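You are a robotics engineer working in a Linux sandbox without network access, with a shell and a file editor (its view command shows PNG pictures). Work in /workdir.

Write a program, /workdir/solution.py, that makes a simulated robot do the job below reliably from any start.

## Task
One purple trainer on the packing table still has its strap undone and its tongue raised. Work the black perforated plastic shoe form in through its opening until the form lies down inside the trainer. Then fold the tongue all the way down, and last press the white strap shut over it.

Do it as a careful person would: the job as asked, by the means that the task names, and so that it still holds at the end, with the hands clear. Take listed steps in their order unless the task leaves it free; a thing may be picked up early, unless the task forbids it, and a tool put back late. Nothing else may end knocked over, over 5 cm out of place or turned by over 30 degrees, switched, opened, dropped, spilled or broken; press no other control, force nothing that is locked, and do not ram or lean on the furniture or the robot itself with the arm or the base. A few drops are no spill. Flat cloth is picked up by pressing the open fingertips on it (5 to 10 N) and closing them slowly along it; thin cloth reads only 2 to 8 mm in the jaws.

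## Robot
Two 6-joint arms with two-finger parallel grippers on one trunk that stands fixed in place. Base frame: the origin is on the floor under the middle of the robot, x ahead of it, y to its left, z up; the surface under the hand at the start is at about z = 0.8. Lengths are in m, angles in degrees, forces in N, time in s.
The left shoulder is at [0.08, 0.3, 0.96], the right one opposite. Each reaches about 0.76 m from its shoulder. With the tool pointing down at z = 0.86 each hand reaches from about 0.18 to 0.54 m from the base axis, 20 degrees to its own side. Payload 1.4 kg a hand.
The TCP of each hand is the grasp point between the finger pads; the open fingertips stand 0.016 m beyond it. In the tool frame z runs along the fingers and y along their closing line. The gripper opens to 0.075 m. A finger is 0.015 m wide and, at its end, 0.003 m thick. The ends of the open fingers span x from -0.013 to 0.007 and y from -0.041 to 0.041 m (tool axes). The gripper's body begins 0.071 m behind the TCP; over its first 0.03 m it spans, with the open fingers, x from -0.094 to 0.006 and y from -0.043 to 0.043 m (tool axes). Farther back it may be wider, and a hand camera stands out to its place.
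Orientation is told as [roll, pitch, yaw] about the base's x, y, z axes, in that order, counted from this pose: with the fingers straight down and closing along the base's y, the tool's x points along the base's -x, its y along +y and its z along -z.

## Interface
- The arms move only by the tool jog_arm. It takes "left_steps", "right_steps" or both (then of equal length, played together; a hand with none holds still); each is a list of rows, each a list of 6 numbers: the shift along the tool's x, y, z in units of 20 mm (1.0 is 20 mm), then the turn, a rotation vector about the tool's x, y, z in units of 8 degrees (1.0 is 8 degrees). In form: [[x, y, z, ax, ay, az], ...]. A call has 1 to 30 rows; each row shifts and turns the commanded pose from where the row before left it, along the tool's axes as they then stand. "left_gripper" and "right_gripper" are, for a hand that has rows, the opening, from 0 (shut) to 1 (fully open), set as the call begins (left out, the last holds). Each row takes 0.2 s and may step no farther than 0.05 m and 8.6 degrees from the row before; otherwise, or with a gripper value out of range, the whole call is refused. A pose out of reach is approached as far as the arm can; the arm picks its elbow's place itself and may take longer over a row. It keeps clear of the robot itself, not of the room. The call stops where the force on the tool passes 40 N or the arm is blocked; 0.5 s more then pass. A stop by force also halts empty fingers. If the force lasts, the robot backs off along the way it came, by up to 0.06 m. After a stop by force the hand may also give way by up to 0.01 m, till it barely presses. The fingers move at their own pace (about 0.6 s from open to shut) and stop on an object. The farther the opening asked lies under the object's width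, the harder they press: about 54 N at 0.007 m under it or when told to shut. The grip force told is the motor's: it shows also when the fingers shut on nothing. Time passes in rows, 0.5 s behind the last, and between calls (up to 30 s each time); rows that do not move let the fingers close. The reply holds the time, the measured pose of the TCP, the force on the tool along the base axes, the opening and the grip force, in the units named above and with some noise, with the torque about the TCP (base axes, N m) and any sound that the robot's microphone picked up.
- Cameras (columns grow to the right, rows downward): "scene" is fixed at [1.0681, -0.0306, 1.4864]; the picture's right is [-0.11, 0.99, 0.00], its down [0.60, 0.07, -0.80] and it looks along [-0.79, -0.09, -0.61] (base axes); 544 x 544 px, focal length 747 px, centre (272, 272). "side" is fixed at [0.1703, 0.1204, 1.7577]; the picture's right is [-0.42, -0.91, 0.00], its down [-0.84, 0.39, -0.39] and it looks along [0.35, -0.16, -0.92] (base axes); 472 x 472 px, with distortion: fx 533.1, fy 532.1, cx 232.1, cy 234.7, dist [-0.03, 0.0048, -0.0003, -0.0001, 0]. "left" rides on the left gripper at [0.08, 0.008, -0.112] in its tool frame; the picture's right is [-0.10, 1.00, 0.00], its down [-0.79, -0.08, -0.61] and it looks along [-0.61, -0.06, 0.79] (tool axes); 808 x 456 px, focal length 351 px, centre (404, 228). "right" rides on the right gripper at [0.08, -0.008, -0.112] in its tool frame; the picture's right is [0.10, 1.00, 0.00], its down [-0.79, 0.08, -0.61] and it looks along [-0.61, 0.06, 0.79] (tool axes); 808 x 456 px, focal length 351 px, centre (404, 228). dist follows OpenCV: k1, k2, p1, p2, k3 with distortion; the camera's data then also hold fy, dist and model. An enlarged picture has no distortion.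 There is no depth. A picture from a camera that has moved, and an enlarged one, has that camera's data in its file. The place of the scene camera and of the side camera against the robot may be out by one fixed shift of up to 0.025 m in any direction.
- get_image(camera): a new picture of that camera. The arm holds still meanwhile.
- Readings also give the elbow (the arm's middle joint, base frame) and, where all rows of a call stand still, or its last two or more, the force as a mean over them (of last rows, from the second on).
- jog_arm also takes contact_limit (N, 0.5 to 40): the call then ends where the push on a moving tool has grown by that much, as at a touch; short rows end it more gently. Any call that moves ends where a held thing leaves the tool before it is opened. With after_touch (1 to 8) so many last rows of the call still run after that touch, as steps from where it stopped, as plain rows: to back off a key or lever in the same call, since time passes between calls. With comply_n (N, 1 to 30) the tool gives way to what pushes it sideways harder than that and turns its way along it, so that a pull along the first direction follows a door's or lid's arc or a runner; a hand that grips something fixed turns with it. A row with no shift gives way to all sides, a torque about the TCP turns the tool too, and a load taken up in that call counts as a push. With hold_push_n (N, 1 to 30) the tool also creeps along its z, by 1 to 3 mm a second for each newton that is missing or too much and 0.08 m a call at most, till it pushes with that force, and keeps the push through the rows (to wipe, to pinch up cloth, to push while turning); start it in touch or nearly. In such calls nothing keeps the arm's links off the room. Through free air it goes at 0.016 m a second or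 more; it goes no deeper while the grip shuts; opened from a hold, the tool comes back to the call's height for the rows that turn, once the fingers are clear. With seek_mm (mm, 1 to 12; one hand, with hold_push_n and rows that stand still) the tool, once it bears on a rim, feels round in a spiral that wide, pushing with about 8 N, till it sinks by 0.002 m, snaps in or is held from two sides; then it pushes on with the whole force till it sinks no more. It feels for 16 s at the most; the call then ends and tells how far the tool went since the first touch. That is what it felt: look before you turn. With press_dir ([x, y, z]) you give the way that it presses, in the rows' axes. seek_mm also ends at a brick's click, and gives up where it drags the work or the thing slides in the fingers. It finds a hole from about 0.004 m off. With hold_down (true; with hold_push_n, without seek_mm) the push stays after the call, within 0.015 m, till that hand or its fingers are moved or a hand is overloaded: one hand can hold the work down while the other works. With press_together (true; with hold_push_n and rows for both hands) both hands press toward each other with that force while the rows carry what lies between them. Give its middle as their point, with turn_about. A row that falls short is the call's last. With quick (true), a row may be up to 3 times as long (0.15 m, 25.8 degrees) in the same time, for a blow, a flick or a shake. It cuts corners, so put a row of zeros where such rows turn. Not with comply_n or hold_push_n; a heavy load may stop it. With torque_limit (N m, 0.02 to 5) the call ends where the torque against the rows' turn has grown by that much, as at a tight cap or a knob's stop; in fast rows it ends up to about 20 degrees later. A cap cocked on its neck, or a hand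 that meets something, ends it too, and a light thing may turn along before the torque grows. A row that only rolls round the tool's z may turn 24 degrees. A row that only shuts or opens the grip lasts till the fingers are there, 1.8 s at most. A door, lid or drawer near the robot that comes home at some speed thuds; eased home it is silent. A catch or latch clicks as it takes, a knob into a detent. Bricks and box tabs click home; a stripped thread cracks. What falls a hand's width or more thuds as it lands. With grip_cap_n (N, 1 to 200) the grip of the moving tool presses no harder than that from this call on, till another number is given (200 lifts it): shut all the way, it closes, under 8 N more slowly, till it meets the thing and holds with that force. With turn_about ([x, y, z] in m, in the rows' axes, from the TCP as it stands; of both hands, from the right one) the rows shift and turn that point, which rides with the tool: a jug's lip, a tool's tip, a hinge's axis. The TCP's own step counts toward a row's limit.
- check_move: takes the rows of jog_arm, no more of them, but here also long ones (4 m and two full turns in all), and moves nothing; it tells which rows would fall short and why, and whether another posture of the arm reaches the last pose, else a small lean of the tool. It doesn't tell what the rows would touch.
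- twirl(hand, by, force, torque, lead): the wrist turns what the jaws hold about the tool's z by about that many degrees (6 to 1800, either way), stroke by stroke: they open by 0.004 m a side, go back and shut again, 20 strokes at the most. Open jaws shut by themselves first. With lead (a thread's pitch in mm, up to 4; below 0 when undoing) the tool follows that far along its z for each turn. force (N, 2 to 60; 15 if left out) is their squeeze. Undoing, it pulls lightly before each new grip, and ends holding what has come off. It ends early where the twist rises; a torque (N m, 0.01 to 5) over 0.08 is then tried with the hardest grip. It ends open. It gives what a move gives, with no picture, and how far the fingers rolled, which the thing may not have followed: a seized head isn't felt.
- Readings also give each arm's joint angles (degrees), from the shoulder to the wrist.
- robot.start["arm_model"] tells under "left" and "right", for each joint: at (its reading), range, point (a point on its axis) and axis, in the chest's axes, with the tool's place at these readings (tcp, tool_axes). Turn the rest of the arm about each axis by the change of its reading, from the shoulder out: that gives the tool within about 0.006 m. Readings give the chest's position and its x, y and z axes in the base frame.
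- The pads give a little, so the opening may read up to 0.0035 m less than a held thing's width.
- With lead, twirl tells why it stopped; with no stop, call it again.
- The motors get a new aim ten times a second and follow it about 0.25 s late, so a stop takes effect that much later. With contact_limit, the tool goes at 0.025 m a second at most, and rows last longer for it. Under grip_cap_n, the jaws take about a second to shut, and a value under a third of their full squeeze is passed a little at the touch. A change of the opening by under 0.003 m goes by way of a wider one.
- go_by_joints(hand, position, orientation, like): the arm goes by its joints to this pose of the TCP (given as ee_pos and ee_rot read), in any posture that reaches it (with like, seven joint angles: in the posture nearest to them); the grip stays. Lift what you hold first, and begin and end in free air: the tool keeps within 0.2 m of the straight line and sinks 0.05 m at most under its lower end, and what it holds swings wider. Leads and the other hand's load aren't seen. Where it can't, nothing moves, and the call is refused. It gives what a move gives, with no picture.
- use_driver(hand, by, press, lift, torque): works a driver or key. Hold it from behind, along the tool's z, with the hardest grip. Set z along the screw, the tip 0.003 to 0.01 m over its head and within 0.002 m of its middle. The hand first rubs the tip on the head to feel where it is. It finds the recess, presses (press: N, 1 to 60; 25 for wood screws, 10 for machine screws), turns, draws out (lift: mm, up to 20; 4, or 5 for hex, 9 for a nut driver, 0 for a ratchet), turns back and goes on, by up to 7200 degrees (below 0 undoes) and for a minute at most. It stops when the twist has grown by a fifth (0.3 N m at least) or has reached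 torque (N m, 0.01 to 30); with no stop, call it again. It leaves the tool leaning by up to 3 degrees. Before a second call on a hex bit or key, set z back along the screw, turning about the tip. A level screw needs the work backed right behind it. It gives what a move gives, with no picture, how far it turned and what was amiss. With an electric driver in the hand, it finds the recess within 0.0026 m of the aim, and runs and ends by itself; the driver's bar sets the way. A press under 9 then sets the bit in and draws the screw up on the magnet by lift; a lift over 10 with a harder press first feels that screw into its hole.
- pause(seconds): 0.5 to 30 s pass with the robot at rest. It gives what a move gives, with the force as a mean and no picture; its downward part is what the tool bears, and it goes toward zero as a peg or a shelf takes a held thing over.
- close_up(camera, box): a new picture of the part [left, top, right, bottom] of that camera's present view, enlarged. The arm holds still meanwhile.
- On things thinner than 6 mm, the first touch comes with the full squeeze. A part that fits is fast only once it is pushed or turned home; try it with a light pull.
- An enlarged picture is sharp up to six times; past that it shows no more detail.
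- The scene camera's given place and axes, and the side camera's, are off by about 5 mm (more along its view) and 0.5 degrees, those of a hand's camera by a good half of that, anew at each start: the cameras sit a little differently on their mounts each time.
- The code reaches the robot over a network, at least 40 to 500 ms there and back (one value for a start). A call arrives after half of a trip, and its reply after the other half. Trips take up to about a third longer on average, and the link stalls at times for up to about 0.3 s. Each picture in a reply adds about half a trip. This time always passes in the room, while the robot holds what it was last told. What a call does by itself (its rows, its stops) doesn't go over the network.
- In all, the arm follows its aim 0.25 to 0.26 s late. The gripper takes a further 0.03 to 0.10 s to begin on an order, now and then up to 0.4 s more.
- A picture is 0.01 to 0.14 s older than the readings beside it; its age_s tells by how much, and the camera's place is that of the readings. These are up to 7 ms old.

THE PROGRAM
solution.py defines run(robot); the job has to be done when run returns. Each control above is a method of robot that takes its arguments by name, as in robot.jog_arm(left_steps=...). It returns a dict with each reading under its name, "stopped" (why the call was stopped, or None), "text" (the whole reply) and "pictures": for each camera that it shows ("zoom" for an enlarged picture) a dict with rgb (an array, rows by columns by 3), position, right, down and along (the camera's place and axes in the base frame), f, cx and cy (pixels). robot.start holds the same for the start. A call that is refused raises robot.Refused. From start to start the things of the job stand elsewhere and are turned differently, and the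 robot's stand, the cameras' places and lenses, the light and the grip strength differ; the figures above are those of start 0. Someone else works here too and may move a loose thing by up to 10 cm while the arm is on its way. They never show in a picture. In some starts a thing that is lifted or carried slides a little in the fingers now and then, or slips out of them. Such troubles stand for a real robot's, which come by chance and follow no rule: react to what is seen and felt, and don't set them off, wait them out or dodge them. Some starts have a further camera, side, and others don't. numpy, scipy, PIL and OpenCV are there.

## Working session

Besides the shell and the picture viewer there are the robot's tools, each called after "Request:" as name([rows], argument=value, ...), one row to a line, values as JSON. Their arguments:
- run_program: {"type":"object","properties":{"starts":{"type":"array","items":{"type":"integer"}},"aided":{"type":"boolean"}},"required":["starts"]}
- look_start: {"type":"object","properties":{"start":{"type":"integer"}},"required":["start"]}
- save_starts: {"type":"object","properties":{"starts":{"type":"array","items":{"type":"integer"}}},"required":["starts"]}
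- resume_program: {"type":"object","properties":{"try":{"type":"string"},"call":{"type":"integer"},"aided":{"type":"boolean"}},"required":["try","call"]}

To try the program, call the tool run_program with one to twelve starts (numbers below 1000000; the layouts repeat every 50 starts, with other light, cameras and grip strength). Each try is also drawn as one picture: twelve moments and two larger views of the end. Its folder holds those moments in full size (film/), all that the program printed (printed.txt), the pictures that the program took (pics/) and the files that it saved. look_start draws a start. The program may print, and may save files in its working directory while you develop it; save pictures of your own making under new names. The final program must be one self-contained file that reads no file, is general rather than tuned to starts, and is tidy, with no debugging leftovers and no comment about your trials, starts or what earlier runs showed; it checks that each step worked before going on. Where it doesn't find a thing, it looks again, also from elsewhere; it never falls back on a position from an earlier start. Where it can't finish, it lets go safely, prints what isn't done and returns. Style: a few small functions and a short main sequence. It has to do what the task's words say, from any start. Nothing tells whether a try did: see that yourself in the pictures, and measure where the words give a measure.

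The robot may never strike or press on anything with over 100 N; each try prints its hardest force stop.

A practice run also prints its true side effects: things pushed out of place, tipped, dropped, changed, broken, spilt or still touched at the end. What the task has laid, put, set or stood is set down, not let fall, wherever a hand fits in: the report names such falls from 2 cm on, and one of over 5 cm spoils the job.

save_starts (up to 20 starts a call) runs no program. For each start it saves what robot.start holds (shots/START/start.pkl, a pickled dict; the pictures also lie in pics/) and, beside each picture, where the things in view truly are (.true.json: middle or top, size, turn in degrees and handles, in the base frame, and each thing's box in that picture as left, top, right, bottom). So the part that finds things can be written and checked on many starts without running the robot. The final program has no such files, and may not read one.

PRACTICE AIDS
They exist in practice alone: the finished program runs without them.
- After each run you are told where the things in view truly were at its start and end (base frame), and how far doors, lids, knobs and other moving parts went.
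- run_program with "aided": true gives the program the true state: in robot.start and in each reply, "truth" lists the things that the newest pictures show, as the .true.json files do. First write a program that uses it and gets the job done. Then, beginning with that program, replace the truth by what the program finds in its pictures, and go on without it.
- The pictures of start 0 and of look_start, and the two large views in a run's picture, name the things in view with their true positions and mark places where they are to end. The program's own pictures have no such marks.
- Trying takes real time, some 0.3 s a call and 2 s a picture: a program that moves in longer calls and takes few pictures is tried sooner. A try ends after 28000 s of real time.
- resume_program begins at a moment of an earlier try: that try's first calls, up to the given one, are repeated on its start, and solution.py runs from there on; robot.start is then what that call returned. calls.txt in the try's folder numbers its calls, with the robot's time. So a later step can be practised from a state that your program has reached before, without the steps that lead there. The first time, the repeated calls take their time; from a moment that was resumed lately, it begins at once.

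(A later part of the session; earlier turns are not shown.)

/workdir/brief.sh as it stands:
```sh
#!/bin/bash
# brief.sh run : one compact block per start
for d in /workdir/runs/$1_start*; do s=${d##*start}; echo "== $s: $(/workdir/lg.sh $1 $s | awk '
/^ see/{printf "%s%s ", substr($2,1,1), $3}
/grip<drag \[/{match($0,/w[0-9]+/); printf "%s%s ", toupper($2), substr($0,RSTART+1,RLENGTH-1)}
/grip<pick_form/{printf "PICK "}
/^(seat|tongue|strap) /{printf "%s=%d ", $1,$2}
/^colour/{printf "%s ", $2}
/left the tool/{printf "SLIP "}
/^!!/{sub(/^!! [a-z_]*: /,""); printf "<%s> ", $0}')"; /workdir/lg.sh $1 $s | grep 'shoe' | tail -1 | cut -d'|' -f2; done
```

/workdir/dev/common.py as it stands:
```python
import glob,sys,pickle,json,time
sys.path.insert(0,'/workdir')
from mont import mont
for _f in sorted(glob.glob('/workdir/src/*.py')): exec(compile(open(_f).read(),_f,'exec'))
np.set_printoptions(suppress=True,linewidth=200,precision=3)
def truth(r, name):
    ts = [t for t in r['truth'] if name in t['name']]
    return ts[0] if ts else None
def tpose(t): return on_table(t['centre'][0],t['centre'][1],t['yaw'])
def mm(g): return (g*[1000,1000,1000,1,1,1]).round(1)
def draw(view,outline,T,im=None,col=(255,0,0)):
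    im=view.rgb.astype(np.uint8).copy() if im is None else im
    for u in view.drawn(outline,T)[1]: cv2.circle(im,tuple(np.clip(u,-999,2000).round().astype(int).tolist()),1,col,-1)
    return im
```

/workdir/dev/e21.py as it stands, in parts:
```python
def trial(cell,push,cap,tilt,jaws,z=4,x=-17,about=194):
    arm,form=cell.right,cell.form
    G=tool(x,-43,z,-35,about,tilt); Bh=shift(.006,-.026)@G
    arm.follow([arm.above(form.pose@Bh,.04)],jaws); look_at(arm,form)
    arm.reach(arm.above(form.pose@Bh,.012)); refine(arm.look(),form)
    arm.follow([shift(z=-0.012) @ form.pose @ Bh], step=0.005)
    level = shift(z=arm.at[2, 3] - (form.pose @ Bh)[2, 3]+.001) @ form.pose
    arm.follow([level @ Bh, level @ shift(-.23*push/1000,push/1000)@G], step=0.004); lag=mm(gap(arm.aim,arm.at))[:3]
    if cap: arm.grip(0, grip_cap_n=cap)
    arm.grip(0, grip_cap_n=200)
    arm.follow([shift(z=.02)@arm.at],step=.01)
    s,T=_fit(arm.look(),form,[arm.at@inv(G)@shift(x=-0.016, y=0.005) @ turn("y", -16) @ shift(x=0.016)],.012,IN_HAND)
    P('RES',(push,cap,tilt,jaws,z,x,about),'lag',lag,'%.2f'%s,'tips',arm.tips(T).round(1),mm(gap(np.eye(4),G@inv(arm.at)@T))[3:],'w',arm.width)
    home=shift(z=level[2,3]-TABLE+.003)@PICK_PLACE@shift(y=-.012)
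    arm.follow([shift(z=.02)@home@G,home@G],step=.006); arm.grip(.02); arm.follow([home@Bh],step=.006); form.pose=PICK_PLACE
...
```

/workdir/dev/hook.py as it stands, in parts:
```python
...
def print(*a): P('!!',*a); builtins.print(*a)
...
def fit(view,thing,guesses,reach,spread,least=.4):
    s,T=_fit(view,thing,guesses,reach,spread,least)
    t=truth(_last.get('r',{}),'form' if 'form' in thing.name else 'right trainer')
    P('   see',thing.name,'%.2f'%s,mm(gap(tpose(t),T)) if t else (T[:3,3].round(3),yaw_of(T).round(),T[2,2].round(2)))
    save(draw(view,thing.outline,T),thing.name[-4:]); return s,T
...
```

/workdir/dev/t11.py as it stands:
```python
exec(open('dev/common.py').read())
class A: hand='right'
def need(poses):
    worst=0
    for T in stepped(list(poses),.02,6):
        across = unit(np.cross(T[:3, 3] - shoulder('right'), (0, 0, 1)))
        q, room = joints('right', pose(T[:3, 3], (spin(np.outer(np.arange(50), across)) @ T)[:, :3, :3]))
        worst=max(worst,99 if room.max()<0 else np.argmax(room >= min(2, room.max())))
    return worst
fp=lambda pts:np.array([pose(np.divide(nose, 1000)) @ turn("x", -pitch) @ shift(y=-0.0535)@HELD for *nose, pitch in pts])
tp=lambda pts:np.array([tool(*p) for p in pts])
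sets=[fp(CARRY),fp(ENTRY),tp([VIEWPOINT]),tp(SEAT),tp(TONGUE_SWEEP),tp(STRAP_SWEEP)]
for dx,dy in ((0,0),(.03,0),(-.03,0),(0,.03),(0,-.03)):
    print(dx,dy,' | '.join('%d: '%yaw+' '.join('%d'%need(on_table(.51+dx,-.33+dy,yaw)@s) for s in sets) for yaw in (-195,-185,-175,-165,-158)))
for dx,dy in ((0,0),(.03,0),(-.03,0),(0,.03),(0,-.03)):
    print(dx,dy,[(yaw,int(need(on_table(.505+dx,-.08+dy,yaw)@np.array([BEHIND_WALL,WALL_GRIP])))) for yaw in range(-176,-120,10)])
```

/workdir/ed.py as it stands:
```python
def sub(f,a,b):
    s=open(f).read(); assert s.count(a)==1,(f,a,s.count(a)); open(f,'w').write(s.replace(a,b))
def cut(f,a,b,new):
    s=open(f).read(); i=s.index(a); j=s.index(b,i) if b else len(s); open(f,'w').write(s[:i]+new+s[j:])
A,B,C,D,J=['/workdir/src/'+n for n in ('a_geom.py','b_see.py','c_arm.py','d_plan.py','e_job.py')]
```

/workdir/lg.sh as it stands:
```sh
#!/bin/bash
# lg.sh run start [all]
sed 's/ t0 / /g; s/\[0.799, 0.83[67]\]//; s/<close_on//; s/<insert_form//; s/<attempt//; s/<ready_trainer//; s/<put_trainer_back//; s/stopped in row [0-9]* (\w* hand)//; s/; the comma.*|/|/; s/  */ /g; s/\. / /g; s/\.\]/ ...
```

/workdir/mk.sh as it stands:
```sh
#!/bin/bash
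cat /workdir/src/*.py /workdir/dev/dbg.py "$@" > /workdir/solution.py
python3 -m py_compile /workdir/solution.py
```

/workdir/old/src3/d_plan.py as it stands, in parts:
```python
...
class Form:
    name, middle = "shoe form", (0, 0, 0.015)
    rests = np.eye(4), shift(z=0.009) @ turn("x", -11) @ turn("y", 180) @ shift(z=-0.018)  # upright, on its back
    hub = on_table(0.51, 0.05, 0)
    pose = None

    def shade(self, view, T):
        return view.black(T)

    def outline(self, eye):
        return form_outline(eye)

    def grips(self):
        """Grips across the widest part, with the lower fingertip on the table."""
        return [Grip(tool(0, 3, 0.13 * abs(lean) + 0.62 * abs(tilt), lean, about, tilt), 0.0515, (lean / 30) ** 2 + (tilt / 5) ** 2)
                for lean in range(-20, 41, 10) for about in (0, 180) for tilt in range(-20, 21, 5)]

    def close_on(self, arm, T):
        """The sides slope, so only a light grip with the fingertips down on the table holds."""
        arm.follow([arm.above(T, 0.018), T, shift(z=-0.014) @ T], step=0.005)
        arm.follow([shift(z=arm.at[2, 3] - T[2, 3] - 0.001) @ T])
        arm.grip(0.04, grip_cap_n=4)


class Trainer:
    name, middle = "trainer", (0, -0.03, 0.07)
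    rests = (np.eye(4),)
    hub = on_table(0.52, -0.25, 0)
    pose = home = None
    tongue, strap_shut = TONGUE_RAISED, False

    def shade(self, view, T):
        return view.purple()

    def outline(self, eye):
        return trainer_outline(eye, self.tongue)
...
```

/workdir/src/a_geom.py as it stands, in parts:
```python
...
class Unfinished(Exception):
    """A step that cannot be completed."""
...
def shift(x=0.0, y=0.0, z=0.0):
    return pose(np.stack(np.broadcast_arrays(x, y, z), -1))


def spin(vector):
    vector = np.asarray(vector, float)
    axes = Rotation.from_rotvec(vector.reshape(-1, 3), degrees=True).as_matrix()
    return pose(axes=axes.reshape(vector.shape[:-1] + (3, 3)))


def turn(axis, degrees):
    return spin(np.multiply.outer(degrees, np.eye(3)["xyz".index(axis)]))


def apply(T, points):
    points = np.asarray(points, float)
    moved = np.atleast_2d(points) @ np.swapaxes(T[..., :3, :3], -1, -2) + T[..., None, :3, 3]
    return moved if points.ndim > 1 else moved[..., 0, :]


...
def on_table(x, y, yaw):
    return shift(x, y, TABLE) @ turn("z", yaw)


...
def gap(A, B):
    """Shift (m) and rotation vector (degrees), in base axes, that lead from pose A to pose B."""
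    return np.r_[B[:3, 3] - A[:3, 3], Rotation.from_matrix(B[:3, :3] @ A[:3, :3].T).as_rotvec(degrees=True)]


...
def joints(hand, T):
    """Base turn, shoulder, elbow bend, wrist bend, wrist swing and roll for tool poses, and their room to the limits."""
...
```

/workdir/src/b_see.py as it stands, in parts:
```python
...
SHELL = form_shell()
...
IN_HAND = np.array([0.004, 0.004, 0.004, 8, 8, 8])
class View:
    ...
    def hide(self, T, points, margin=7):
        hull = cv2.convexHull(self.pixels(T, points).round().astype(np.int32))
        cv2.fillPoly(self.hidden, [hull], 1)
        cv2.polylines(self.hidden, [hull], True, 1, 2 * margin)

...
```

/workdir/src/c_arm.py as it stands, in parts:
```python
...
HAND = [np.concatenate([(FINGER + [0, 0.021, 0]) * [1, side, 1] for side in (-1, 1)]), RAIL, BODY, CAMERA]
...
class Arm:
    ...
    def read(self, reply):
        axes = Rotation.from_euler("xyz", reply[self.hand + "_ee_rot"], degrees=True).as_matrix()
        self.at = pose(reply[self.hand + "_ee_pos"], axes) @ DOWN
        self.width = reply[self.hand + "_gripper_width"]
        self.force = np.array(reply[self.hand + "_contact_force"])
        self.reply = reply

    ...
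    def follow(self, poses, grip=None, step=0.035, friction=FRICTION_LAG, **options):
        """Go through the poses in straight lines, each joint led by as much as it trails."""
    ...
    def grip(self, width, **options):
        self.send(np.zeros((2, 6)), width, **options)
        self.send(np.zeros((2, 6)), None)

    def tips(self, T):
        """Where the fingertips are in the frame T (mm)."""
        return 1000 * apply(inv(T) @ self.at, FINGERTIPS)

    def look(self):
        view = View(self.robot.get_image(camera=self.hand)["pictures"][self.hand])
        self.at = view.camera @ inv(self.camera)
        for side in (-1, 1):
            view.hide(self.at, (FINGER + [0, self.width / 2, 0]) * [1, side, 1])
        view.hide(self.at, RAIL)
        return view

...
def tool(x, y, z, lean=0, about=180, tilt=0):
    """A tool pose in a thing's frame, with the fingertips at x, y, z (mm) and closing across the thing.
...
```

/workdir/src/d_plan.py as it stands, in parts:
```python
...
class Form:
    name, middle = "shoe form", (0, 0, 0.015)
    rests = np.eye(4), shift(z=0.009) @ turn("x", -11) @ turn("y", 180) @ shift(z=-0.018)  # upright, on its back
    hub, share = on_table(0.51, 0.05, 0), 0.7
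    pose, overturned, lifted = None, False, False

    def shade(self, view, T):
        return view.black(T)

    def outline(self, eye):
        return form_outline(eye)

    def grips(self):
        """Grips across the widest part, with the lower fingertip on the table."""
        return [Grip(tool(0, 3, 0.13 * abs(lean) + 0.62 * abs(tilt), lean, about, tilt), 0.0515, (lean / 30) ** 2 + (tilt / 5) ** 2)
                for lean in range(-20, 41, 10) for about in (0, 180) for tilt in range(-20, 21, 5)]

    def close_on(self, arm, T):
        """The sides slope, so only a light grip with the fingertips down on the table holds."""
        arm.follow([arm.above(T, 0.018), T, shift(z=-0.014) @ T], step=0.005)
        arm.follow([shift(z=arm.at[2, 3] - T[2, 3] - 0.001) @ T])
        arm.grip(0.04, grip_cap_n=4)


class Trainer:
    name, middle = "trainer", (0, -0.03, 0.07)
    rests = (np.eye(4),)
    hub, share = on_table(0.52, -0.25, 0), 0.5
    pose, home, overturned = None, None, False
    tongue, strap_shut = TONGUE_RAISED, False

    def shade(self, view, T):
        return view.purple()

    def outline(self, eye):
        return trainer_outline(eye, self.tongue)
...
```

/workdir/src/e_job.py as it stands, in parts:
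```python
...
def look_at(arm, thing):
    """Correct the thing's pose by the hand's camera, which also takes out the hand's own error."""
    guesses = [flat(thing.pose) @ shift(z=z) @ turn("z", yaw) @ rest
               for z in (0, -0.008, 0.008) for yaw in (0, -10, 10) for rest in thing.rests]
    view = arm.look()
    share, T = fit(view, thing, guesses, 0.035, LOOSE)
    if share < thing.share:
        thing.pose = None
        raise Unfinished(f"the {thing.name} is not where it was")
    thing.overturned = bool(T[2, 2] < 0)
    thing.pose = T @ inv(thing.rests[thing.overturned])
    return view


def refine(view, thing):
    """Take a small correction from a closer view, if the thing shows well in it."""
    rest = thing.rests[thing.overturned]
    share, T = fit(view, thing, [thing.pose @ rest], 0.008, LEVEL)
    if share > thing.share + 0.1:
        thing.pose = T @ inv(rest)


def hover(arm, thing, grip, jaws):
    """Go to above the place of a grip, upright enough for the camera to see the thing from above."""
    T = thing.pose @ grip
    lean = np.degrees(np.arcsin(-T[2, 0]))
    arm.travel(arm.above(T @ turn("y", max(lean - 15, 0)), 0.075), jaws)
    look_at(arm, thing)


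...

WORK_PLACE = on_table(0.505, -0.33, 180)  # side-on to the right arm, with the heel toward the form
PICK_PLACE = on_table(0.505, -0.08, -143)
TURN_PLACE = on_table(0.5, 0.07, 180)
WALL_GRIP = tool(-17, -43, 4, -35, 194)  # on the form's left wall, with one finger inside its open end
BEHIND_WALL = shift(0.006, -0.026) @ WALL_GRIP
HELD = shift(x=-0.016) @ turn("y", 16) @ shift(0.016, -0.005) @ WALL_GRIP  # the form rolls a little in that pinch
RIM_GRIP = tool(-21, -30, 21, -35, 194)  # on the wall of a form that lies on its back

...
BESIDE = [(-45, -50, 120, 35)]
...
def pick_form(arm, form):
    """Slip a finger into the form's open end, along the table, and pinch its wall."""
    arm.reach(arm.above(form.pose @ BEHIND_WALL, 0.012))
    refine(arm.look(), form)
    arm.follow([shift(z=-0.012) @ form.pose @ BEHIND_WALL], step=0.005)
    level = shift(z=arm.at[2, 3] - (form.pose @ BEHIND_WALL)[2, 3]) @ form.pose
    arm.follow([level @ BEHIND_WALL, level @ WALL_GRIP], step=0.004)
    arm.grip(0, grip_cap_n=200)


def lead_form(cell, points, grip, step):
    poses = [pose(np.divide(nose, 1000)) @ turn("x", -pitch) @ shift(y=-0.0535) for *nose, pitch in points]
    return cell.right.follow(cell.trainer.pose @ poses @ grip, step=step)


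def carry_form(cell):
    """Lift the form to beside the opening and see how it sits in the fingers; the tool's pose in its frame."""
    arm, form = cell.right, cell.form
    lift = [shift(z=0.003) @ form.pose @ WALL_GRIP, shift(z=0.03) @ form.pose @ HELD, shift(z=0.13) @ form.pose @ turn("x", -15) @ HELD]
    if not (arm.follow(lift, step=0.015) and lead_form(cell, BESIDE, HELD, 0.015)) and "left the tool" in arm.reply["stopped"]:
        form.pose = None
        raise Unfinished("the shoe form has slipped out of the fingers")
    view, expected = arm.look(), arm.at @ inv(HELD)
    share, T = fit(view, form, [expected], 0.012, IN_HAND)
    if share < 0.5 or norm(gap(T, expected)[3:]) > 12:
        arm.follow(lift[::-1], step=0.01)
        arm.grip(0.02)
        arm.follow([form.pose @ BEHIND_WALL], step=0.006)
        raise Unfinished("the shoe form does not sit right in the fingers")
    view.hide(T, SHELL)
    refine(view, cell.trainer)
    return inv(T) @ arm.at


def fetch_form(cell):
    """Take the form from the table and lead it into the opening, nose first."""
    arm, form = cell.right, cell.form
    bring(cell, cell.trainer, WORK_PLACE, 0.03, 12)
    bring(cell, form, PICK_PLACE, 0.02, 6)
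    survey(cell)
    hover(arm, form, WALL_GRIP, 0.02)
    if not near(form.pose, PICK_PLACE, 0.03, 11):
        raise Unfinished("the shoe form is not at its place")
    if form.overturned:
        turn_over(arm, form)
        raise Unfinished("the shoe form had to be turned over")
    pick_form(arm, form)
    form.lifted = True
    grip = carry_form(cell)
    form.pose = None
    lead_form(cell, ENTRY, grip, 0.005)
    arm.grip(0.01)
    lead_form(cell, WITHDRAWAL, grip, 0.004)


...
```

```bash
cd /workdir && cat > e_.py <<'E'
from ed import *
cut(J,'WALL_GRIP = tool(','RIM_GRIP','''WALL_GRIP = tool(-18, -39, 6, -35, 194, -15)  # on the form's left wall, with one finger inside its open end
BEHIND_WALL = shift(0.007, -0.03) @ WALL_GRIP
HELD = tool(-16.5, -50, 2, -42, 193, -25)  # the form gives way a little to that pinch
''')
sub(J,'''    level = shift(z=arm.at[2, 3] - (form.pose @ BEHIND_WALL)[2, 3]) @ form.pose
    arm.follow([level @ BEHIND_WALL, level @ WALL_GRIP], step=0.004)
    arm.grip(0, grip_cap_n=200)
''','''    level = shift(z=arm.at[2, 3] - (form.pose @ BEHIND_WALL)[2, 3] + 0.001) @ form.pose
    arm.follow([level @ BEHIND_WALL, level @ WALL_GRIP], step=0.004)
    arm.pinch()
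''')
sub(J,'''step=0.005)
    arm.grip(0, grip_cap_n=200)
''','''step=0.005)
    arm.pinch()
''')
sub(C,'''    def tips(self, T):''','''    def pinch(self):
        """Shut the fingers gently, then firmly."""
        for force in (5, 200):
            self.grip(0, grip_cap_n=force)

    def tips(self, T):''')
cut(J,'def carry_form(','def fetch_form(','''def carry_form(cell):
    """Lift the form to beside the opening and see how it sits in the fingers; the tool's pose in its frame."""
    arm, form, place = cell.right, cell.form, cell.form.pose
    form.pose, form.lifted = None, True
    lift = [shift(z=0.003) @ arm.at, shift(z=0.035) @ place @ HELD, shift(z=0.13) @ place @ turn("x", -15) @ HELD]
    if not (arm.follow(lift, step=0.015) and lead_form(cell, BESIDE, HELD, 0.015)) and "left the tool" in arm.reply["stopped"]:
        raise Unfinished("the shoe form has slipped out of the fingers")
    view, expected = arm.look(), arm.at @ inv(HELD)
    share, T = fit(view, form, [expected], 0.012, IN_HAND)
    if share < 0.5 or norm(gap(T, expected)[3:]) > 15:
        arm.follow(lift[::-1], step=0.01)
        arm.grip(0.02)
        arm.follow([place @ BEHIND_WALL], step=0.006)
        raise Unfinished("the shoe form does not sit right in the fingers")
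    view.hide(T, SHELL)
    refine(view, cell.trainer, 0.35)
    return inv(T) @ arm.at


''')
sub(J,"    form.lifted = True\n    grip = carry_form(cell)\n    form.pose = None\n","    grip = carry_form(cell)\n")
sub(J,"def refine(view, thing):","def refine(view, thing, enough=0.6):")
sub(J,"share > thing.share + 0.1:","share > enough:")
sub(J,"share < thing.share:","share < 0.5:")
sub(D,"hub, share = on_table(0.51, 0.05, 0), 0.7","hub = on_table(0.51, 0.05, 0)")
sub(D,"hub, share = on_table(0.52, -0.25, 0), 0.5","hub = on_table(0.52, -0.25, 0)")
sub(J,"tries=6","tries=10")
sub(J,"hover(arm, form, WALL_GRIP, 0.02)","hover(arm, form, WALL_GRIP, 0.018)")
E
python3 e_.py; cat > /tmp/t.py <<'E'
exec(open('dev/common.py').read())
G=tool(-17,-43,6,-35,194,-15); print(gap(inv(spin([-5,-11.3,.7]))@G,HELD)[3:])
for n,T in (('wall',PICK_PLACE@WALL_GRIP),('l1',shift(z=.035)@PICK_PLACE@HELD),('l2',shift(z=.13)@PICK_PLACE@turn('x',-15)@HELD)): print(n,joints('right',T),1000*(apply(T,np.concatenate(HAND))[:,2].min()-.8))
E
python3 /tmp/t.py; sed -i 's/fp(CARRY)/fp(BESIDE)/; s/\.51+dx/.505+dx/; s/(-195,-185,-175,-165,-158)/(-192,-180,-172,-168)/; s/range(-176,-120,10)/(-154,-143,-132)/' dev/t11.py; python3 dev/t11.py; ./mk.sh dev/hook.py
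```

```text
[-1.185  0.073 -2.584]
wall (array([ 46.521,  47.56 ,  76.391,  38.109, -33.729,  95.204]), np.float64(22.796105381708244)) -4.089883135016792
l1 (array([ 49.834,  43.639,  82.806,  28.419, -41.93 ,  90.203]), np.float64(27.797325875959544)) 4.423055559013345
l2 (array([ 45.664,  29.593,  71.463,  52.81 , -26.843,  87.014]), np.float64(30.98557818905543)) 131.13587550983098
0 0 -192: 0 0 8 0 4 13 | -180: 0 0 8 2 7 15 | -172: 0 0 8 4 9 16 | -168: 0 0 9 4 10 16
0.03 0 -192: 6 0 12 3 8 18 | -180: 0 0 12 5 10 19 | -172: 0 0 12 7 12 20 | -168: 0 0 12 8 13 20
-0.03 0 -192: 0 0 5 0 2 9 | -180: 0 0 5 0 4 11 | -172: 0 0 6 0 6 12 | -168: 0 0 6 1 7 13
0 0.03 -192: 3 0 8 0 3 12 | -180: 0 0 8 1 6 14 | -172: 0 0 8 3 8 15 | -168: 0 0 8 3 9 16
0 -0.03 -192: 0 0 9 0 6 14 | -180: 0 0 9 3 8 16 | -172: 0 0 9 5 10 17 | -168: 0 0 9 6 25 49
0 0 [(-154, 0), (-143, 0), (-132, 0)]
0.03 0 [(-154, 0), (-143, 0), (-132, 0)]
-0.03 0 [(-154, 0), (-143, 0), (-132, 0)]
0 0.03 [(-154, 0), (-143, 0), (-132, 0)]
0 -0.03 [(-154, 0), (-143, 0), (-132, 0)]
```

```bash
cd /workdir && sed -i 's/on_table(0.505, -0.33, 180)/on_table(0.505, -0.33, 178)/' src/e_job.py && ./mk.sh dev/hook.py
```

```text
(no output)
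```

Request:
run_program(starts=[51,53,56,57,58,60,61,62], aided=true)

```text
start 51: the program ran to its end; ended at 282 s after 126 calls; force stops 0; side effects: none; picture: runs/043_start51/film.png
truly, at the start (base frame, m): small shoe form middle [0.45, 0.177, 0.818], turned 94.0 degrees; small purple right trainer middle [0.51, -0.066, 0.852], turned -111.0 degrees; shoe tongue middle [0.541, -0.078, 0.903], turned to 75.0 degrees (shut 0.0, open 75.0); hook-and-loop strap middle [0.534, -0.011, 0.882], turned to 88.0 degrees (shut 0.0, open 88.0); outer side of the collar middle [0.469, -0.081, 0.871], turned to -0.0 degrees (shut 0.0, open 28.0); inner side of the collar middle [0.488, -0.028, 0.871], turned to -0.0 degrees (shut 0.0, open 28.0); strap end middle [0.541, 0.008, 0.936], turned to 70.4 degrees (shut 0.0, open 70.0); check card middle [0.73, 0.24, 0.8], turned -88.0 degrees; outer side of the collar middle [0.765, -0.329, 0.871], turned to -0.0 degrees (shut 0.0, open 28.0); crepe rubber block middle [0.71, 0.11, 0.81], turned -78.0 degrees; inner side of the collar middle [0.77, -0.385, 0.871], turned to -0.0 degrees (shut 0.0, open 28.0); small purple left trainer middle [0.801, -0.355, 0.852], turned -86.0 degrees
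truly, at the end (base frame, m): small shoe form middle [0.51, -0.073, 0.84], turned -111.0 degrees; small purple right trainer middle [0.509, -0.07, 0.852], turned -112.0 degrees; shoe tongue middle [0.504, -0.069, 0.879], turned to -0.0 degrees (shut 0.0, open 75.0); hook-and-loop strap middle [0.518, -0.055, 0.883], turned to -0.0 degrees (shut 0.0, open 88.0)
truly, parts that move: shoe tongue turns from 0 (shut) to 75 (open) degrees: 75 at the start, -0 to 75 on the way, -0 at the end; hook-and-loop strap turns from 0 (shut) to 88 (open) degrees: 88 at the start, -0 to 88 on the way, -0 at the end; outer side of the collar turns from 0 (shut) to 28 (open) degrees: -0 at the start, -0 to -0 on the way, -0 at the end; inner side of the collar turns from 0 (shut) to 28 (open) degrees: -0 at the start, -0 to -0 on the way, -0 at the end; strap end turns from 0 (shut) to 70 (open) degrees: 70.4 at the start, -0 to 70.4 on the way, -0 at the end; outer side of the collar turns from 0 (shut) to 28 (open) degrees: -0 at the start, -0 to -0 on the way, -0 at the end; inner side of the collar turns from 0 (shut) to 28 (open) degrees: -0 at the start, -0 to -0 on the way, -0 at the end; inner side of the collar turns from 0 (shut) to 28 (open) degrees: -0 at the start, -0 to 2.2 on the way, -0 at the end

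start 53: the program ran to its end; ended at 319 s after 144 calls; force stops 0; side effects: none; picture: runs/043_start53/film.png
truly, at the start (base frame, m): small shoe form middle [0.403, 0.075, 0.818], turned 164.0 degrees; small purple right trainer middle [0.524, -0.285, 0.852], turned -6.0 degrees; shoe tongue middle [0.528, -0.252, 0.903], turned to 75.0 degrees (shut 0.0, open 75.0); hook-and-loop strap middle [0.465, -0.276, 0.882], turned to 88.0 degrees (shut 0.0, open 88.0); strap end middle [0.445, -0.273, 0.936], turned to 70.4 degrees (shut 0.0, open 70.0); inner side of the collar middle [0.493, -0.316, 0.871], turned to -0.0 degrees (shut 0.0, open 28.0); outer side of the collar middle [0.549, -0.321, 0.871], turned to -0.0 degrees (shut 0.0, open 28.0); check card middle [0.68, 0.14, 0.8], turned -88.0 degrees; top drawer middle [0.612, 0.53, 0.661], slid to 0.0 (shut 0.0, open 0.415); crepe rubber block middle [0.66, 0.01, 0.81], turned -78.0 degrees; outer side of the collar middle [0.715, -0.429, 0.871], turned to -0.0 degrees (shut 0.0, open 28.0); rubber stamp middle [0.82, 0.19, 0.838], turned -85.0 degrees
truly, at the end (base frame, m): small shoe form middle [0.522, -0.293, 0.84], turned 4.0 degrees; small purple right trainer middle [0.52, -0.293, 0.852], turned 1.0 degrees; shoe tongue middle [0.521, -0.297, 0.879], turned to -0.0 degrees (shut 0.0, open 75.0); hook-and-loop strap middle [0.503, -0.29, 0.883], turned to -0.0 degrees (shut 0.0, open 88.0); inner side of the collar middle [0.493, -0.327, 0.871], turned to -0.0 degrees (shut 0.0, open 28.0); outer side of the collar middle [0.55, -0.326, 0.871], turned to -0.0 degrees (shut 0.0, open 28.0); strap end middle [0.552, -0.289, 0.869], turned to -0.0 degrees (shut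 0.0, open 70.0)
truly, parts that move: shoe tongue turns from 0 (shut) to 75 (open) degrees: 75 at the start, -0 to 75 on the way, -0 at the end; hook-and-loop strap turns from 0 (shut) to 88 (open) degrees: 88 at the start, -0 to 88 on the way, -0 at the end; strap end turns from 0 (shut) to 70 (open) degrees: 70.4 at the start, -0 to 70.4 on the way, -0 at the end; inner side of the collar turns from 0 (shut) to 28 (open) degrees: -0 at the start, -0 to -0 on the way, -0 at the end; outer side of the collar turns from 0 (shut) to 28 (open) degrees: -0 at the start, -0 to -0 on the way, -0 at the end; top drawer slides from 0 (shut) to 415 (open) mm: 0 at the start, 0 to 0 on the way, 0 at the end; outer side of the collar turns from 0 (shut) to 28 (open) degrees: -0 at the start, -0 to -0 on the way, -0 at the end; outer side of the collar turns from 0 (shut) to 28 (open) degrees: -0 at the start, -0 to -0 on the way, -0 at the end
insert_form: the shoe form is not at its place
press_strap: the trainer is not where it was

start 56: the program ran to its end; ended at 286 s after 129 calls; force stops 0; side effects: none; picture: runs/043_start56/film.png
truly, at the start (base frame, m): small shoe form middle [0.583, 0.02, 0.818], turned -81.0 degrees; small purple right trainer middle [0.593, -0.196, 0.852], turned -48.0 degrees; shoe tongue middle [0.618, -0.174, 0.903], turned to 75.0 degrees (shut 0.0, open 75.0); hook-and-loop strap middle [0.555, -0.15, 0.882], turned to 88.0 degrees (shut 0.0, open 88.0); inner side of the collar middle [0.55, -0.198, 0.871], turned to -0.0 degrees (shut 0.0, open 28.0); outer side of the collar middle [0.588, -0.24, 0.871], turned to -0.0 degrees (shut 0.0, open 28.0); strap end middle [0.542, -0.134, 0.936], turned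 to 70.4 degrees (shut 0.0, open 70.0); check card middle [0.73, 0.14, 0.8], turned -88.0 degrees; outer side of the collar middle [0.765, -0.429, 0.871], turned to -0.0 degrees (shut 0.0, open 28.0); inner side of the collar middle [0.77, -0.485, 0.871], turned to -0.0 degrees (shut 0.0, open 28.0); top drawer middle [0.662, 0.53, 0.661], slid to 0.0 (shut 0.0, open 0.415); strap end middle [0.802, -0.423, 0.869], turned to -0.0 degrees (shut 0.0, open 70.0); shoe tongue middle [0.797, -0.455, 0.879], turned to -0.0 degrees (shut 0.0, open 75.0); small purple left trainer middle [0.801, -0.455, 0.852], turned -86.0 degrees; crepe rubber block middle [0.71, 0.01, 0.81], turned -78.0 degrees; hook-and-loop strap middle [0.805, -0.472, 0.883], turned to -0.0 degrees (shut 0.0, open 88.0)
truly, at the end (base frame, m): small shoe form middle [0.587, -0.212, 0.84], turned -46.0 degrees; small purple right trainer middle [0.589, -0.208, 0.852], turned -48.0 degrees; shoe tongue middle [0.586, -0.211, 0.879], turned to -0.0 degrees (shut 0.0, open 75.0); hook-and-loop strap middle [0.579, -0.193, 0.883], turned to -0.0 degrees (shut 0.0, open 88.0); inner side of the collar middle [0.545, -0.21, 0.871], turned to -0.0 degrees (shut 0.0, open 28.0); outer side of the collar middle [0.584, -0.252, 0.871], turned to -0.0 degrees (shut 0.0, open 28.0)
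truly, parts that move: shoe tongue turns from 0 (shut) to 75 (open) degrees: 75 at the start, 75 to 75 on the way, 75 at the end; hook-and-loop strap turns from 0 (shut) to 88 (open) degrees: 88 at the start, 88 to 88 on the way, 88 at the end; inner side of the collar turns from 0 (shut) to 28 (open) degrees: -0 at the start, -0 to -0 on the way, -0 at the end; outer side of the collar turns from 0 (shut) to 28 (open) degrees: -0 at the start, -0 to -0 on the way, -0 at the end; strap end turns from 0 (shut) to 70 (open) degrees: 70.4 at the start, 70.4 to 70.4 on the way, 70.4 at the end; outer side of the collar turns from 0 (shut) to 28 (open) degrees: -0 at the start, -0 to -0 on the way, -0 at the end; inner side of the collar turns from 0 (shut) to 28 (open) degrees: -0 at the start, -0 to -0 on the way, -0 at the end; top drawer slides from 0 (shut) to 415 (open) mm: 0 at the start, 0 to 0 on the way, 0 at the end
insert_form: the fingers have missed the shoe form
insert_form: the shoe form is not where it was

start 57: the program ran to its end; ended at 413 s after 176 calls; force stops 5, the hardest at 40 N; side effects: none; picture: runs/043_start57/film.png
truly, at the start (base frame, m): small shoe form middle [0.605, 0.075, 0.818], turned -166.0 degrees; small purple right trainer middle [0.452, -0.105, 0.852], turned 12.0 degrees; shoe tongue middle [0.446, -0.072, 0.903], turned to 75.0 degrees (shut 0.0, open 75.0); hook-and-loop strap middle [0.393, -0.115, 0.882], turned to 88.0 degrees (shut 0.0, open 88.0); inner side of the collar middle [0.432, -0.144, 0.871], turned to -0.0 degrees (shut 0.0, open 28.0); strap end middle [0.373, -0.118, 0.936], turned to 70.4 degrees (shut 0.0, open 70.0); outer side of the collar middle [0.487, -0.131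, 0.871], turned to -0.0 degrees (shut 0.0, open 28.0); check card middle [0.73, 0.19, 0.8], turned -88.0 degrees; outer side of the collar middle [0.765, -0.379, 0.871], turned to -0.0 degrees (shut 0.0, open 28.0); inner side of the collar middle [0.77, -0.435, 0.871], turned to -0.0 degrees (shut 0.0, open 28.0); crepe rubber block middle [0.71, 0.06, 0.81], turned -78.0 degrees; strap end middle [0.802, -0.373, 0.869], turned to -0.0 degrees (shut 0.0, open 70.0); shoe tongue middle [0.797, -0.405, 0.879], turned to -0.0 degrees (shut 0.0, open 75.0); small purple left trainer middle [0.801, -0.405, 0.852], turned -86.0 degrees; hook-and-loop strap middle [0.805, -0.422, 0.883], turned to -0.0 degrees (shut 0.0, open 88.0); top drawer middle [0.662, 0.58, 0.661], slid to 0.0 (shut 0.0, open 0.415)
truly, at the end (base frame, m): small shoe form middle [0.626, 0.051, 0.818], turned -166.0 degrees; small purple right trainer middle [0.458, -0.111, 0.852], turned 15.0 degrees; shoe tongue middle [0.45, -0.079, 0.903], turned to 75.0 degrees (shut 0.0, open 75.0); hook-and-loop strap middle [0.399, -0.124, 0.882], turned to 87.7 degrees (shut 0.0, open 88.0); strap end middle [0.38, -0.129, 0.936], turned to 70.2 degrees (shut 0.0, open 70.0); inner side of the collar middle [0.44, -0.151, 0.871], turned to -0.0 degrees (shut 0.0, open 28.0); outer side of the collar middle [0.494, -0.136, 0.871], turned to -0.0 degrees (shut 0.0, open 28.0)
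truly, parts that move: shoe tongue turns from 0 (shut) to 75 (open) degrees: 75 at the start, 75 to 75 on the way, 75 at the end; hook-and-loop strap turns from 0 (shut) to 88 (open) degrees: 88 at the start, 88 to 88 on the way, 88 at the end; inner side of the collar turns from 0 (shut) to 28 (open) degrees: -0 at the start, -0 to -0 on the way, -0 at the end; strap end turns from 0 (shut) to 70 (open) degrees: 70.4 at the start, 70.4 to 70.4 on the way, 70.4 at the end; outer side of the collar turns from 0 (shut) to 28 (open) degrees: -0 at the start, -0 to -0 on the way, -0 at the end; outer side of the collar turns from 0 (shut) to 28 (open) degrees: -0 at the start, -0 to -0 on the way, -0 at the end; inner side of the collar turns from 0 (shut) to 28 (open) degrees: -0 at the start, -0 to -0 on the way, -0 at the end; strap end turns from 0 (shut) to 70 (open) degrees: -0 at the start, -0 to -0 on the way, -0 at the end
insert_form: the fingers have missed the shoe form
insert_form: the fingers have missed the shoe form
insert_form: the shoe form is not where it was
insert_form: the fingers have missed the shoe form
insert_form: the fingers have missed the shoe form
insert_form: the fingers have missed the shoe form
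insert_form: the fingers have missed the shoe form
insert_form: the fingers have missed the shoe form
insert_form: the fingers have missed the shoe form
insert_form: the fingers have missed the shoe form
Not done: insert_form, fold_tongue, press_strap

start 58: the program ran to its end; ended at 359 s after 139 calls; force stops 0; side effects: none; picture: runs/043_start58/film.png
truly, at the start (base frame, m): small shoe form middle [0.555, -0.015, 0.818], turned 7.0 degrees; small purple right trainer middle [0.511, -0.279, 0.852], turned 10.0 degrees; shoe tongue middle [0.506, -0.246, 0.903], turned to 75.0 degrees (shut 0.0, open 75.0); hook-and-loop strap middle [0.452, -0.287, 0.882], turned to 88.0 degrees (shut 0.0, open 88.0); strap end middle [0.432, -0.29, 0.936], turned to 70.4 degrees (shut 0.0, open 70.0); inner side of the collar middle [0.49, -0.317, 0.871], turned to -0.0 degrees (shut 0.0, open 28.0); outer side of the collar middle [0.545, -0.307, 0.871], turned to -0.0 degrees (shut 0.0, open 28.0); check card middle [0.68, 0.14, 0.8], turned -88.0 degrees; top drawer middle [0.612, 0.53, 0.661], slid to 0.0 (shut 0.0, open 0.415); crepe rubber block middle [0.66, 0.01, 0.81], turned -78.0 degrees; outer side of the collar middle [0.715, -0.429, 0.871], turned to -0.0 degrees (shut 0.0, open 28.0); rubber stamp middle [0.82, 0.19, 0.838], turned -85.0 degrees
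truly, at the end (base frame, m): small shoe form middle [0.517, -0.274, 0.84], turned 1.0 degrees; small purple right trainer middle [0.515, -0.277, 0.852], turned 9.0 degrees; shoe tongue middle [0.517, -0.281, 0.879], turned to -0.0 degrees (shut 0.0, open 75.0); hook-and-loop strap middle [0.498, -0.277, 0.883], turned to -0.0 degrees (shut 0.0, open 88.0); inner side of the collar middle [0.494, -0.315, 0.871], turned to -0.0 degrees (shut 0.0, open 28.0); outer side of the collar middle [0.549, -0.305, 0.871], turned to -0.0 degrees (shut 0.0, open 28.0); strap end middle [0.546, -0.269, 0.869], turned to -0.0 degrees (shut 0.0, open 70.0)
truly, parts that move: shoe tongue turns from 0 (shut) to 75 (open) degrees: 75 at the start, -0 to 75 on the way, -0 at the end; hook-and-loop strap turns from 0 (shut) to 88 (open) degrees: 88 at the start, -0 to 88 on the way, -0 at the end; strap end turns from 0 (shut) to 70 (open) degrees: 70.4 at the start, -0 to 70.4 on the way, -0 at the end; inner side of the collar turns from 0 (shut) to 28 (open) degrees: -0 at the start, -0 to -0 on the way, -0 at the end; outer side of the collar turns from 0 (shut) to 28 (open) degrees: -0 at the start, -0 to -0 on the way, -0 at the end; top drawer slides from 0 (shut) to 415 (open) mm: 0 at the start, 0 to 0 on the way, 0 at the end; outer side of the collar turns from 0 (shut) to 28 (open) degrees: -0 at the start, -0 to -0 on the way, -0 at the end; outer side of the collar turns from 0 (shut) to 28 (open) degrees: -0 at the start, -0 to -0 on the way, -0 at the end

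start 60: the program ran to its end; ended at 798 s after 289 calls; force stops 0; side effects: form l on the floor; picture: runs/043_start60/film.png
truly, at the start (base frame, m): small shoe form middle [0.514, 0.036, 0.818], turned 97.0 degrees; small purple right trainer middle [0.543, -0.149, 0.852], turned -11.0 degrees; shoe tongue middle [0.551, -0.117, 0.903], turned to 75.0 degrees (shut 0.0, open 75.0); hook-and-loop strap middle [0.485, -0.135, 0.882], turned to 88.0 degrees (shut 0.0, open 88.0); inner side of the collar middle [0.51, -0.177, 0.871], turned to -0.0 degrees (shut 0.0, open 28.0); strap end middle [0.466, -0.13, 0.936], turned to 70.4 degrees (shut 0.0, open 70.0); outer side of the collar middle [0.565, -0.187, 0.871], turned to -0.0 degrees (shut 0.0, open 28.0); check card middle [0.73, 0.19, 0.8], turned -88.0 degrees; outer side of the collar middle [0.765, -0.379, 0.871], turned to -0.0 degrees (shut 0.0, open 28.0); inner side of the collar middle [0.77, -0.435, 0.871], turned to -0.0 degrees (shut 0.0, open 28.0); crepe rubber block middle [0.71, 0.06, 0.81], turned -78.0 degrees; strap end middle [0.802, -0.373, 0.869], turned to -0.0 degrees (shut 0.0, open 70.0); shoe tongue middle [0.797, -0.405, 0.879], turned to -0.0 degrees (shut 0.0, open 75.0); small purple left trainer middle [0.801, -0.405, 0.852], turned -86.0 degrees; hook-and-loop strap middle [0.805, -0.422, 0.883], turned to -0.0 degrees (shut 0.0, open 88.0); top drawer middle [0.662, 0.58, 0.661], slid to 0.0 (shut 0.0, open 0.415)
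truly, at the end (base frame, m): small shoe form middle [0.179, -0.396, 0.018], turned -59.0 degrees; small purple right trainer middle [0.541, -0.151, 0.852], turned -10.0 degrees; shoe tongue middle [0.547, -0.119, 0.903], turned to 74.9 degrees (shut 0.0, open 75.0); hook-and-loop strap middle [0.483, -0.138, 0.882], turned to 87.5 degrees (shut 0.0, open 88.0); strap end middle [0.464, -0.135, 0.936], turned to 70.0 degrees (shut 0.0, open 70.0); inner side of the collar middle [0.508, -0.18, 0.871], turned to -0.0 degrees (shut 0.0, open 28.0)
truly, parts that move: shoe tongue turns from 0 (shut) to 75 (open) degrees: 75 at the start, 75 to 75 on the way, 75 at the end; hook-and-loop strap turns from 0 (shut) to 88 (open) degrees: 88 at the start, 88 to 88 on the way, 88 at the end; inner side of the collar turns from 0 (shut) to 28 (open) degrees: -0 at the start, -0 to -0 on the way, -0 at the end; strap end turns from 0 (shut) to 70 (open) degrees: 70.4 at the start, 70.4 to 70.4 on the way, 70.4 at the end; outer side of the collar turns from 0 (shut) to 28 (open) degrees: -0 at the start, -0 to -0 on the way, -0 at the end; outer side of the collar turns from 0 (shut) to 28 (open) degrees: -0 at the start, -0 to -0 on the way, -0 at the end; inner side of the collar turns from 0 (shut) to 28 (open) degrees: -0 at the start, -0 to -0 on the way, -0 at the end; strap end turns from 0 (shut) to 70 (open) degrees: -0 at the start, -0 to -0 on the way, -0 at the end
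insert_form: the shoe form does not lie in the trainer
insert_form: the trainer is not where it was
insert_form: the shoe form is nowhere to be seen
insert_form: the shoe form is nowhere to be seen
insert_form: the shoe form is nowhere to be seen
insert_form: the shoe form is nowhere to be seen
insert_form: the shoe form is nowhere to be seen
insert_form: the shoe form is nowhere to be seen
insert_form: the shoe form is nowhere to be seen
insert_form: the shoe form is nowhere to be seen
Not done: insert_form, fold_tongue, press_strap

start 61: the program ran to its end; ended at 312 s after 123 calls; force stops 0; side effects: none; picture: runs/043_start61/film.png
truly, at the start (base frame, m): small shoe form middle [0.529, 0.102, 0.818], turned 89.0 degrees; small purple right trainer middle [0.565, -0.19, 0.852], turned -90.0 degrees; shoe tongue middle [0.598, -0.191, 0.903], turned to 75.0 degrees (shut 0.0, open 75.0); hook-and-loop strap middle [0.568, -0.131, 0.882], turned to 88.0 degrees (shut 0.0, open 88.0); outer side of the collar middle [0.531, -0.219, 0.871], turned to -0.0 degrees (shut 0.0, open 28.0); inner side of the collar middle [0.531, -0.162, 0.871], turned to -0.0 degrees (shut 0.0, open 28.0); strap end middle [0.569, -0.11, 0.936], turned to 70.4 degrees (shut 0.0, open 70.0); check card middle [0.78, 0.19, 0.8], turned -88.0 degrees; outer side of the collar middle [0.815, -0.379, 0.871], turned to -0.0 degrees (shut 0.0, open 28.0); inner side of the collar middle [0.82, -0.435, 0.871], turned to -0.0 degrees (shut 0.0, open 28.0); crepe rubber block middle [0.76, 0.06, 0.81], turned -78.0 degrees
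truly, at the end (base frame, m): small shoe form middle [0.57, -0.198, 0.84], turned -87.0 degrees; small purple right trainer middle [0.563, -0.196, 0.852], turned -89.0 degrees; shoe tongue middle [0.559, -0.197, 0.879], turned to -0.0 degrees (shut 0.0, open 75.0); hook-and-loop strap middle [0.566, -0.179, 0.883], turned to -0.0 degrees (shut 0.0, open 88.0); outer side of the collar middle [0.53, -0.226, 0.871], turned to -0.0 degrees (shut 0.0, open 28.0); strap end middle [0.567, -0.228, 0.869], turned to -0.0 degrees (shut 0.0, open 70.0); inner side of the collar middle [0.529, -0.169, 0.871], turned to -0.0 degrees (shut 0.0, open 28.0)
truly, parts that move: shoe tongue turns from 0 (shut) to 75 (open) degrees: 75 at the start, -0 to 75 on the way, -0 at the end; hook-and-loop strap turns from 0 (shut) to 88 (open) degrees: 88 at the start, -0 to 88 on the way, -0 at the end; outer side of the collar turns from 0 (shut) to 28 (open) degrees: -0 at the start, -0 to -0 on the way, -0 at the end; inner side of the collar turns from 0 (shut) to 28 (open) degrees: -0 at the start, -0 to 1.5 on the way, 1.5 at the end; strap end turns from 0 (shut) to 70 (open) degrees: 70.4 at the start, -0 to 70.4 on the way, -0 at the end; outer side of the collar turns from 0 (shut) to 28 (open) degrees: -0 at the start, -0 to -0 on the way, -0 at the end; inner side of the collar turns from 0 (shut) to 28 (open) degrees: -0 at the start, -0 to -0 on the way, -0 at the end; outer side of the collar turns from 0 (shut) to 28 (open) degrees: -0 at the start, -0 to -0 on the way, -0 at the end

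start 62: the program ran to its end; ended at 340 s after 140 calls; force stops 0; side effects: none; picture: runs/043_start62/film.png
truly, at the start (base frame, m): small shoe form middle [0.563, 0.195, 0.818], turned -129.0 degrees; small purple right trainer middle [0.611, -0.186, 0.852], turned 145.0 degrees; shoe tongue middle [0.592, -0.212, 0.903], turned to 75.0 degrees (shut 0.0, open 75.0); hook-and-loop strap middle [0.659, -0.222, 0.882], turned to 88.0 degrees (shut 0.0, open 88.0); outer side of the collar middle [0.606, -0.142, 0.871], turned to -0.0 degrees (shut 0.0, open 28.0); inner side of the collar middle [0.653, -0.173, 0.871], turned to -0.0 degrees (shut 0.0, open 28.0); strap end middle [0.675, -0.234, 0.936], turned to 70.4 degrees (shut 0.0, open 70.0); check card middle [0.78, 0.19, 0.8], turned -88.0 degrees; outer side of the collar middle [0.815, -0.379, 0.871], turned to -0.0 degrees (shut 0.0, open 28.0); inner side of the collar middle [0.82, -0.435, 0.871], turned to -0.0 degrees (shut 0.0, open 28.0); crepe rubber block middle [0.76, 0.06, 0.81], turned -78.0 degrees
truly, at the end (base frame, m): small shoe form middle [0.612, -0.19, 0.84], turned 145.0 degrees; small purple right trainer middle [0.613, -0.193, 0.852], turned 144.0 degrees; shoe tongue middle [0.615, -0.189, 0.879], turned to -0.0 degrees (shut 0.0, open 75.0); hook-and-loop strap middle [0.625, -0.205, 0.883], turned to -0.0 degrees (shut 0.0, open 88.0)
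truly, parts that move: shoe tongue turns from 0 (shut) to 75 (open) degrees: 75 at the start, -0 to 75 on the way, -0 at the end; hook-and-loop strap turns from 0 (shut) to 88 (open) degrees: 88 at the start, -0 to 88 on the way, -0 at the end; outer side of the collar turns from 0 (shut) to 28 (open) degrees: -0 at the start, -0 to -0 on the way, -0 at the end; inner side of the collar turns from 0 (shut) to 28 (open) degrees: -0 at the start, -0 to -0 on the way, -0 at the end; strap end turns from 0 (shut) to 70 (open) degrees: 70.4 at the start, -0 to 70.4 on the way, -0 at the end; outer side of the collar turns from 0 (shut) to 28 (open) degrees: -0 at the start, -0 to -0 on the way, -0 at the end; inner side of the collar turns from 0 (shut) to 28 (open) degrees: -0 at the start, -0 to -0 on the way, -0 at the end; shoe tongue turns from 0 (shut) to 75 (open) degrees: 75 at the start, 75 to 75 on the way, 75 at the end
insert_form: the fingers have missed the shoe form
insert_form: the shoe form is not where it was
```

```bash
cd /workdir && ./brief.sh 043
```

```text
== 51: t1.00 t.78 t.61 R8 f.89 f1.00 f.92 L52 f.83 f.81 L52 t.91 purple f1.00 f.84 f.88 t.60 seat=59 t.91 black tongue=89 t.80 purple strap=95 t.81 white t.73 t.59 R8 
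 shoe [.509 -.07] -112 form [2 2 40] y1 t3 [.819 .86] tg -0 st -0.0
== 53: t.87 t.80 t.81 R7 f.46 f.94 f1.00 f.68 L52 t.86 purple f.91 <the form is not at its place> f.90 f.83 R53 t.71 purple f.89 f.82 f.77 t.52 seat=57 t.66 black tongue=89 t.47 <the trainer is not where it was> t.66 t.87 t.77 purple strap=96 t.78 white t.80 t.76 R70 
 shoe [.52 -.293] 1 form [2 -0 40] y3 t3 [.819 .861] tg -0 st -0.0
== 56: t.91 t.67 t.68 R8 f1.00 f.91 f.00 L39 <the fingers have missed the form> f.25 <the form is not where it was> f1.00 f.91 f.75 L52 t.75 purple f.97 f.96 f.90 t.74 seat=54 t.68 black tongue=82 t.74 purple strap=86 t.78 white t.71 t.59 R8 
 shoe [.589 -.208] -48 form [2 -4 40] y2 t3 [.819 .861] tg -0 st -0.0
== 57: t.96 t.87 t.77 R7 f.90 f.86 f.88 L40 <the fingers have missed the form> f1.00 f.88 L40 <the fingers have missed the form> f1.00 f.93 L46 SLIP f.19 <the form is not where it was> f.93 f.60 f.33 L40 <the fingers have missed the form> f.84 f.85 L41 <the fingers have missed the form> f.94 f.89 L41 <the fingers have missed the form> f1.00 f.91 L40 <the fingers have missed the form> f1.00 f.86 L40 <the fingers have missed the form> f1.00 f.94 L41 <the fingers have missed the form> f1.00 f1.00 L41 <the fingers have missed the form> t.88 t.73 R6 <!! Not done: insert_form fold_tongue press_strap> 
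 shoe [.458 -.111] 15 form [204 113 18] y179 
== 58: t.93 t.90 t.81 R7 f1.00 f.96 f.87 R52 f.89 f.82 L52 f1.00 f1.00 R53 t.93 purple f.98 f1.00 f.85 t.52 seat=47 t.94 black tongue=78 t.83 purple strap=85 t.78 white t.83 t.79 R68 
 shoe [.515 -.277] 9 form [2 3 40] y-8 t3 [.819 .861] tg -0 st -0.0
== 60: t.90 t.85 t.68 R8 f1.00 f1.00 f.74 R52 f.98 f.78 L53 t.94 purple f.93 f1.00 f.90 t.16 seat=31 <the form does not lie in the trainer> t.20 <the trainer is not where it was> t.98 t.86 t.58 R7 t.94 purple f.46 f.47 f.23 f.32 f.26 f.28 <the form is nowhere to be seen> t.92 purple f.53 f.47 f.61 f.29 f.28 f.28 <the form is nowhere to be seen> t.93 purple f.51 f.47 f.60 f.32 f.29 f.39 <the form is nowhere to be seen> t.93 purple f.51 f.51 f.23 f.38 f.28 f.25 <the form is nowhere to be seen> t.94 purple f.50 f.51 f.23 f.33 f.28 f.35 <the form is nowhere to be seen> t.94 purple f.51 f.49 f.23 f.32 f.28 f.35 <the form is nowhere to be seen> t.93 purple f.51 f.50 f.67 f.38 f.29 f.29 <the form is nowhere to be seen> t.92 purple f.50 f.49 f.64 f.29 f.28 f.39 <the form is nowhere to be seen> t.87 t.75 R7 t.82 t.77 R8 <!! Not done: insert_form fold_tongue press_strap> 
 shoe [.541 -.151] -10 form [-314 -304 -782] y-49 [0.0 .037] st 87.5
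== 61: t.77 t.82 t.60 R8 f.97 f.98 f.96 L49 f.96 f.78 L52 t.90 purple f.97 f.79 f.88 t.55 seat=58 t.92 black tongue=89 t.79 purple strap=93 t.78 white t.71 t.60 R9 
 shoe [.563 -.196] -89 form [2 7 40] y2 t2 [.819 .86] tg -0 st -0.0
== 62: t.87 t.83 t.74 R6 f.96 f1.00 f.02 L39 <the fingers have missed the form> f.49 <the form is not where it was> f.93 f1.00 f.58 L51 SLIP f1.00 f1.00 L47 SLIP t.85 purple f1.00 f.92 f.88 t.80 seat=46 t.81 black tongue=76 t.71 purple strap=86 t.68 white t.80 t.76 R68 
 shoe [.613 -.193] 144 form [3 -2 40] y1 t3 [.819 .861] tg -0 st -0.0
```

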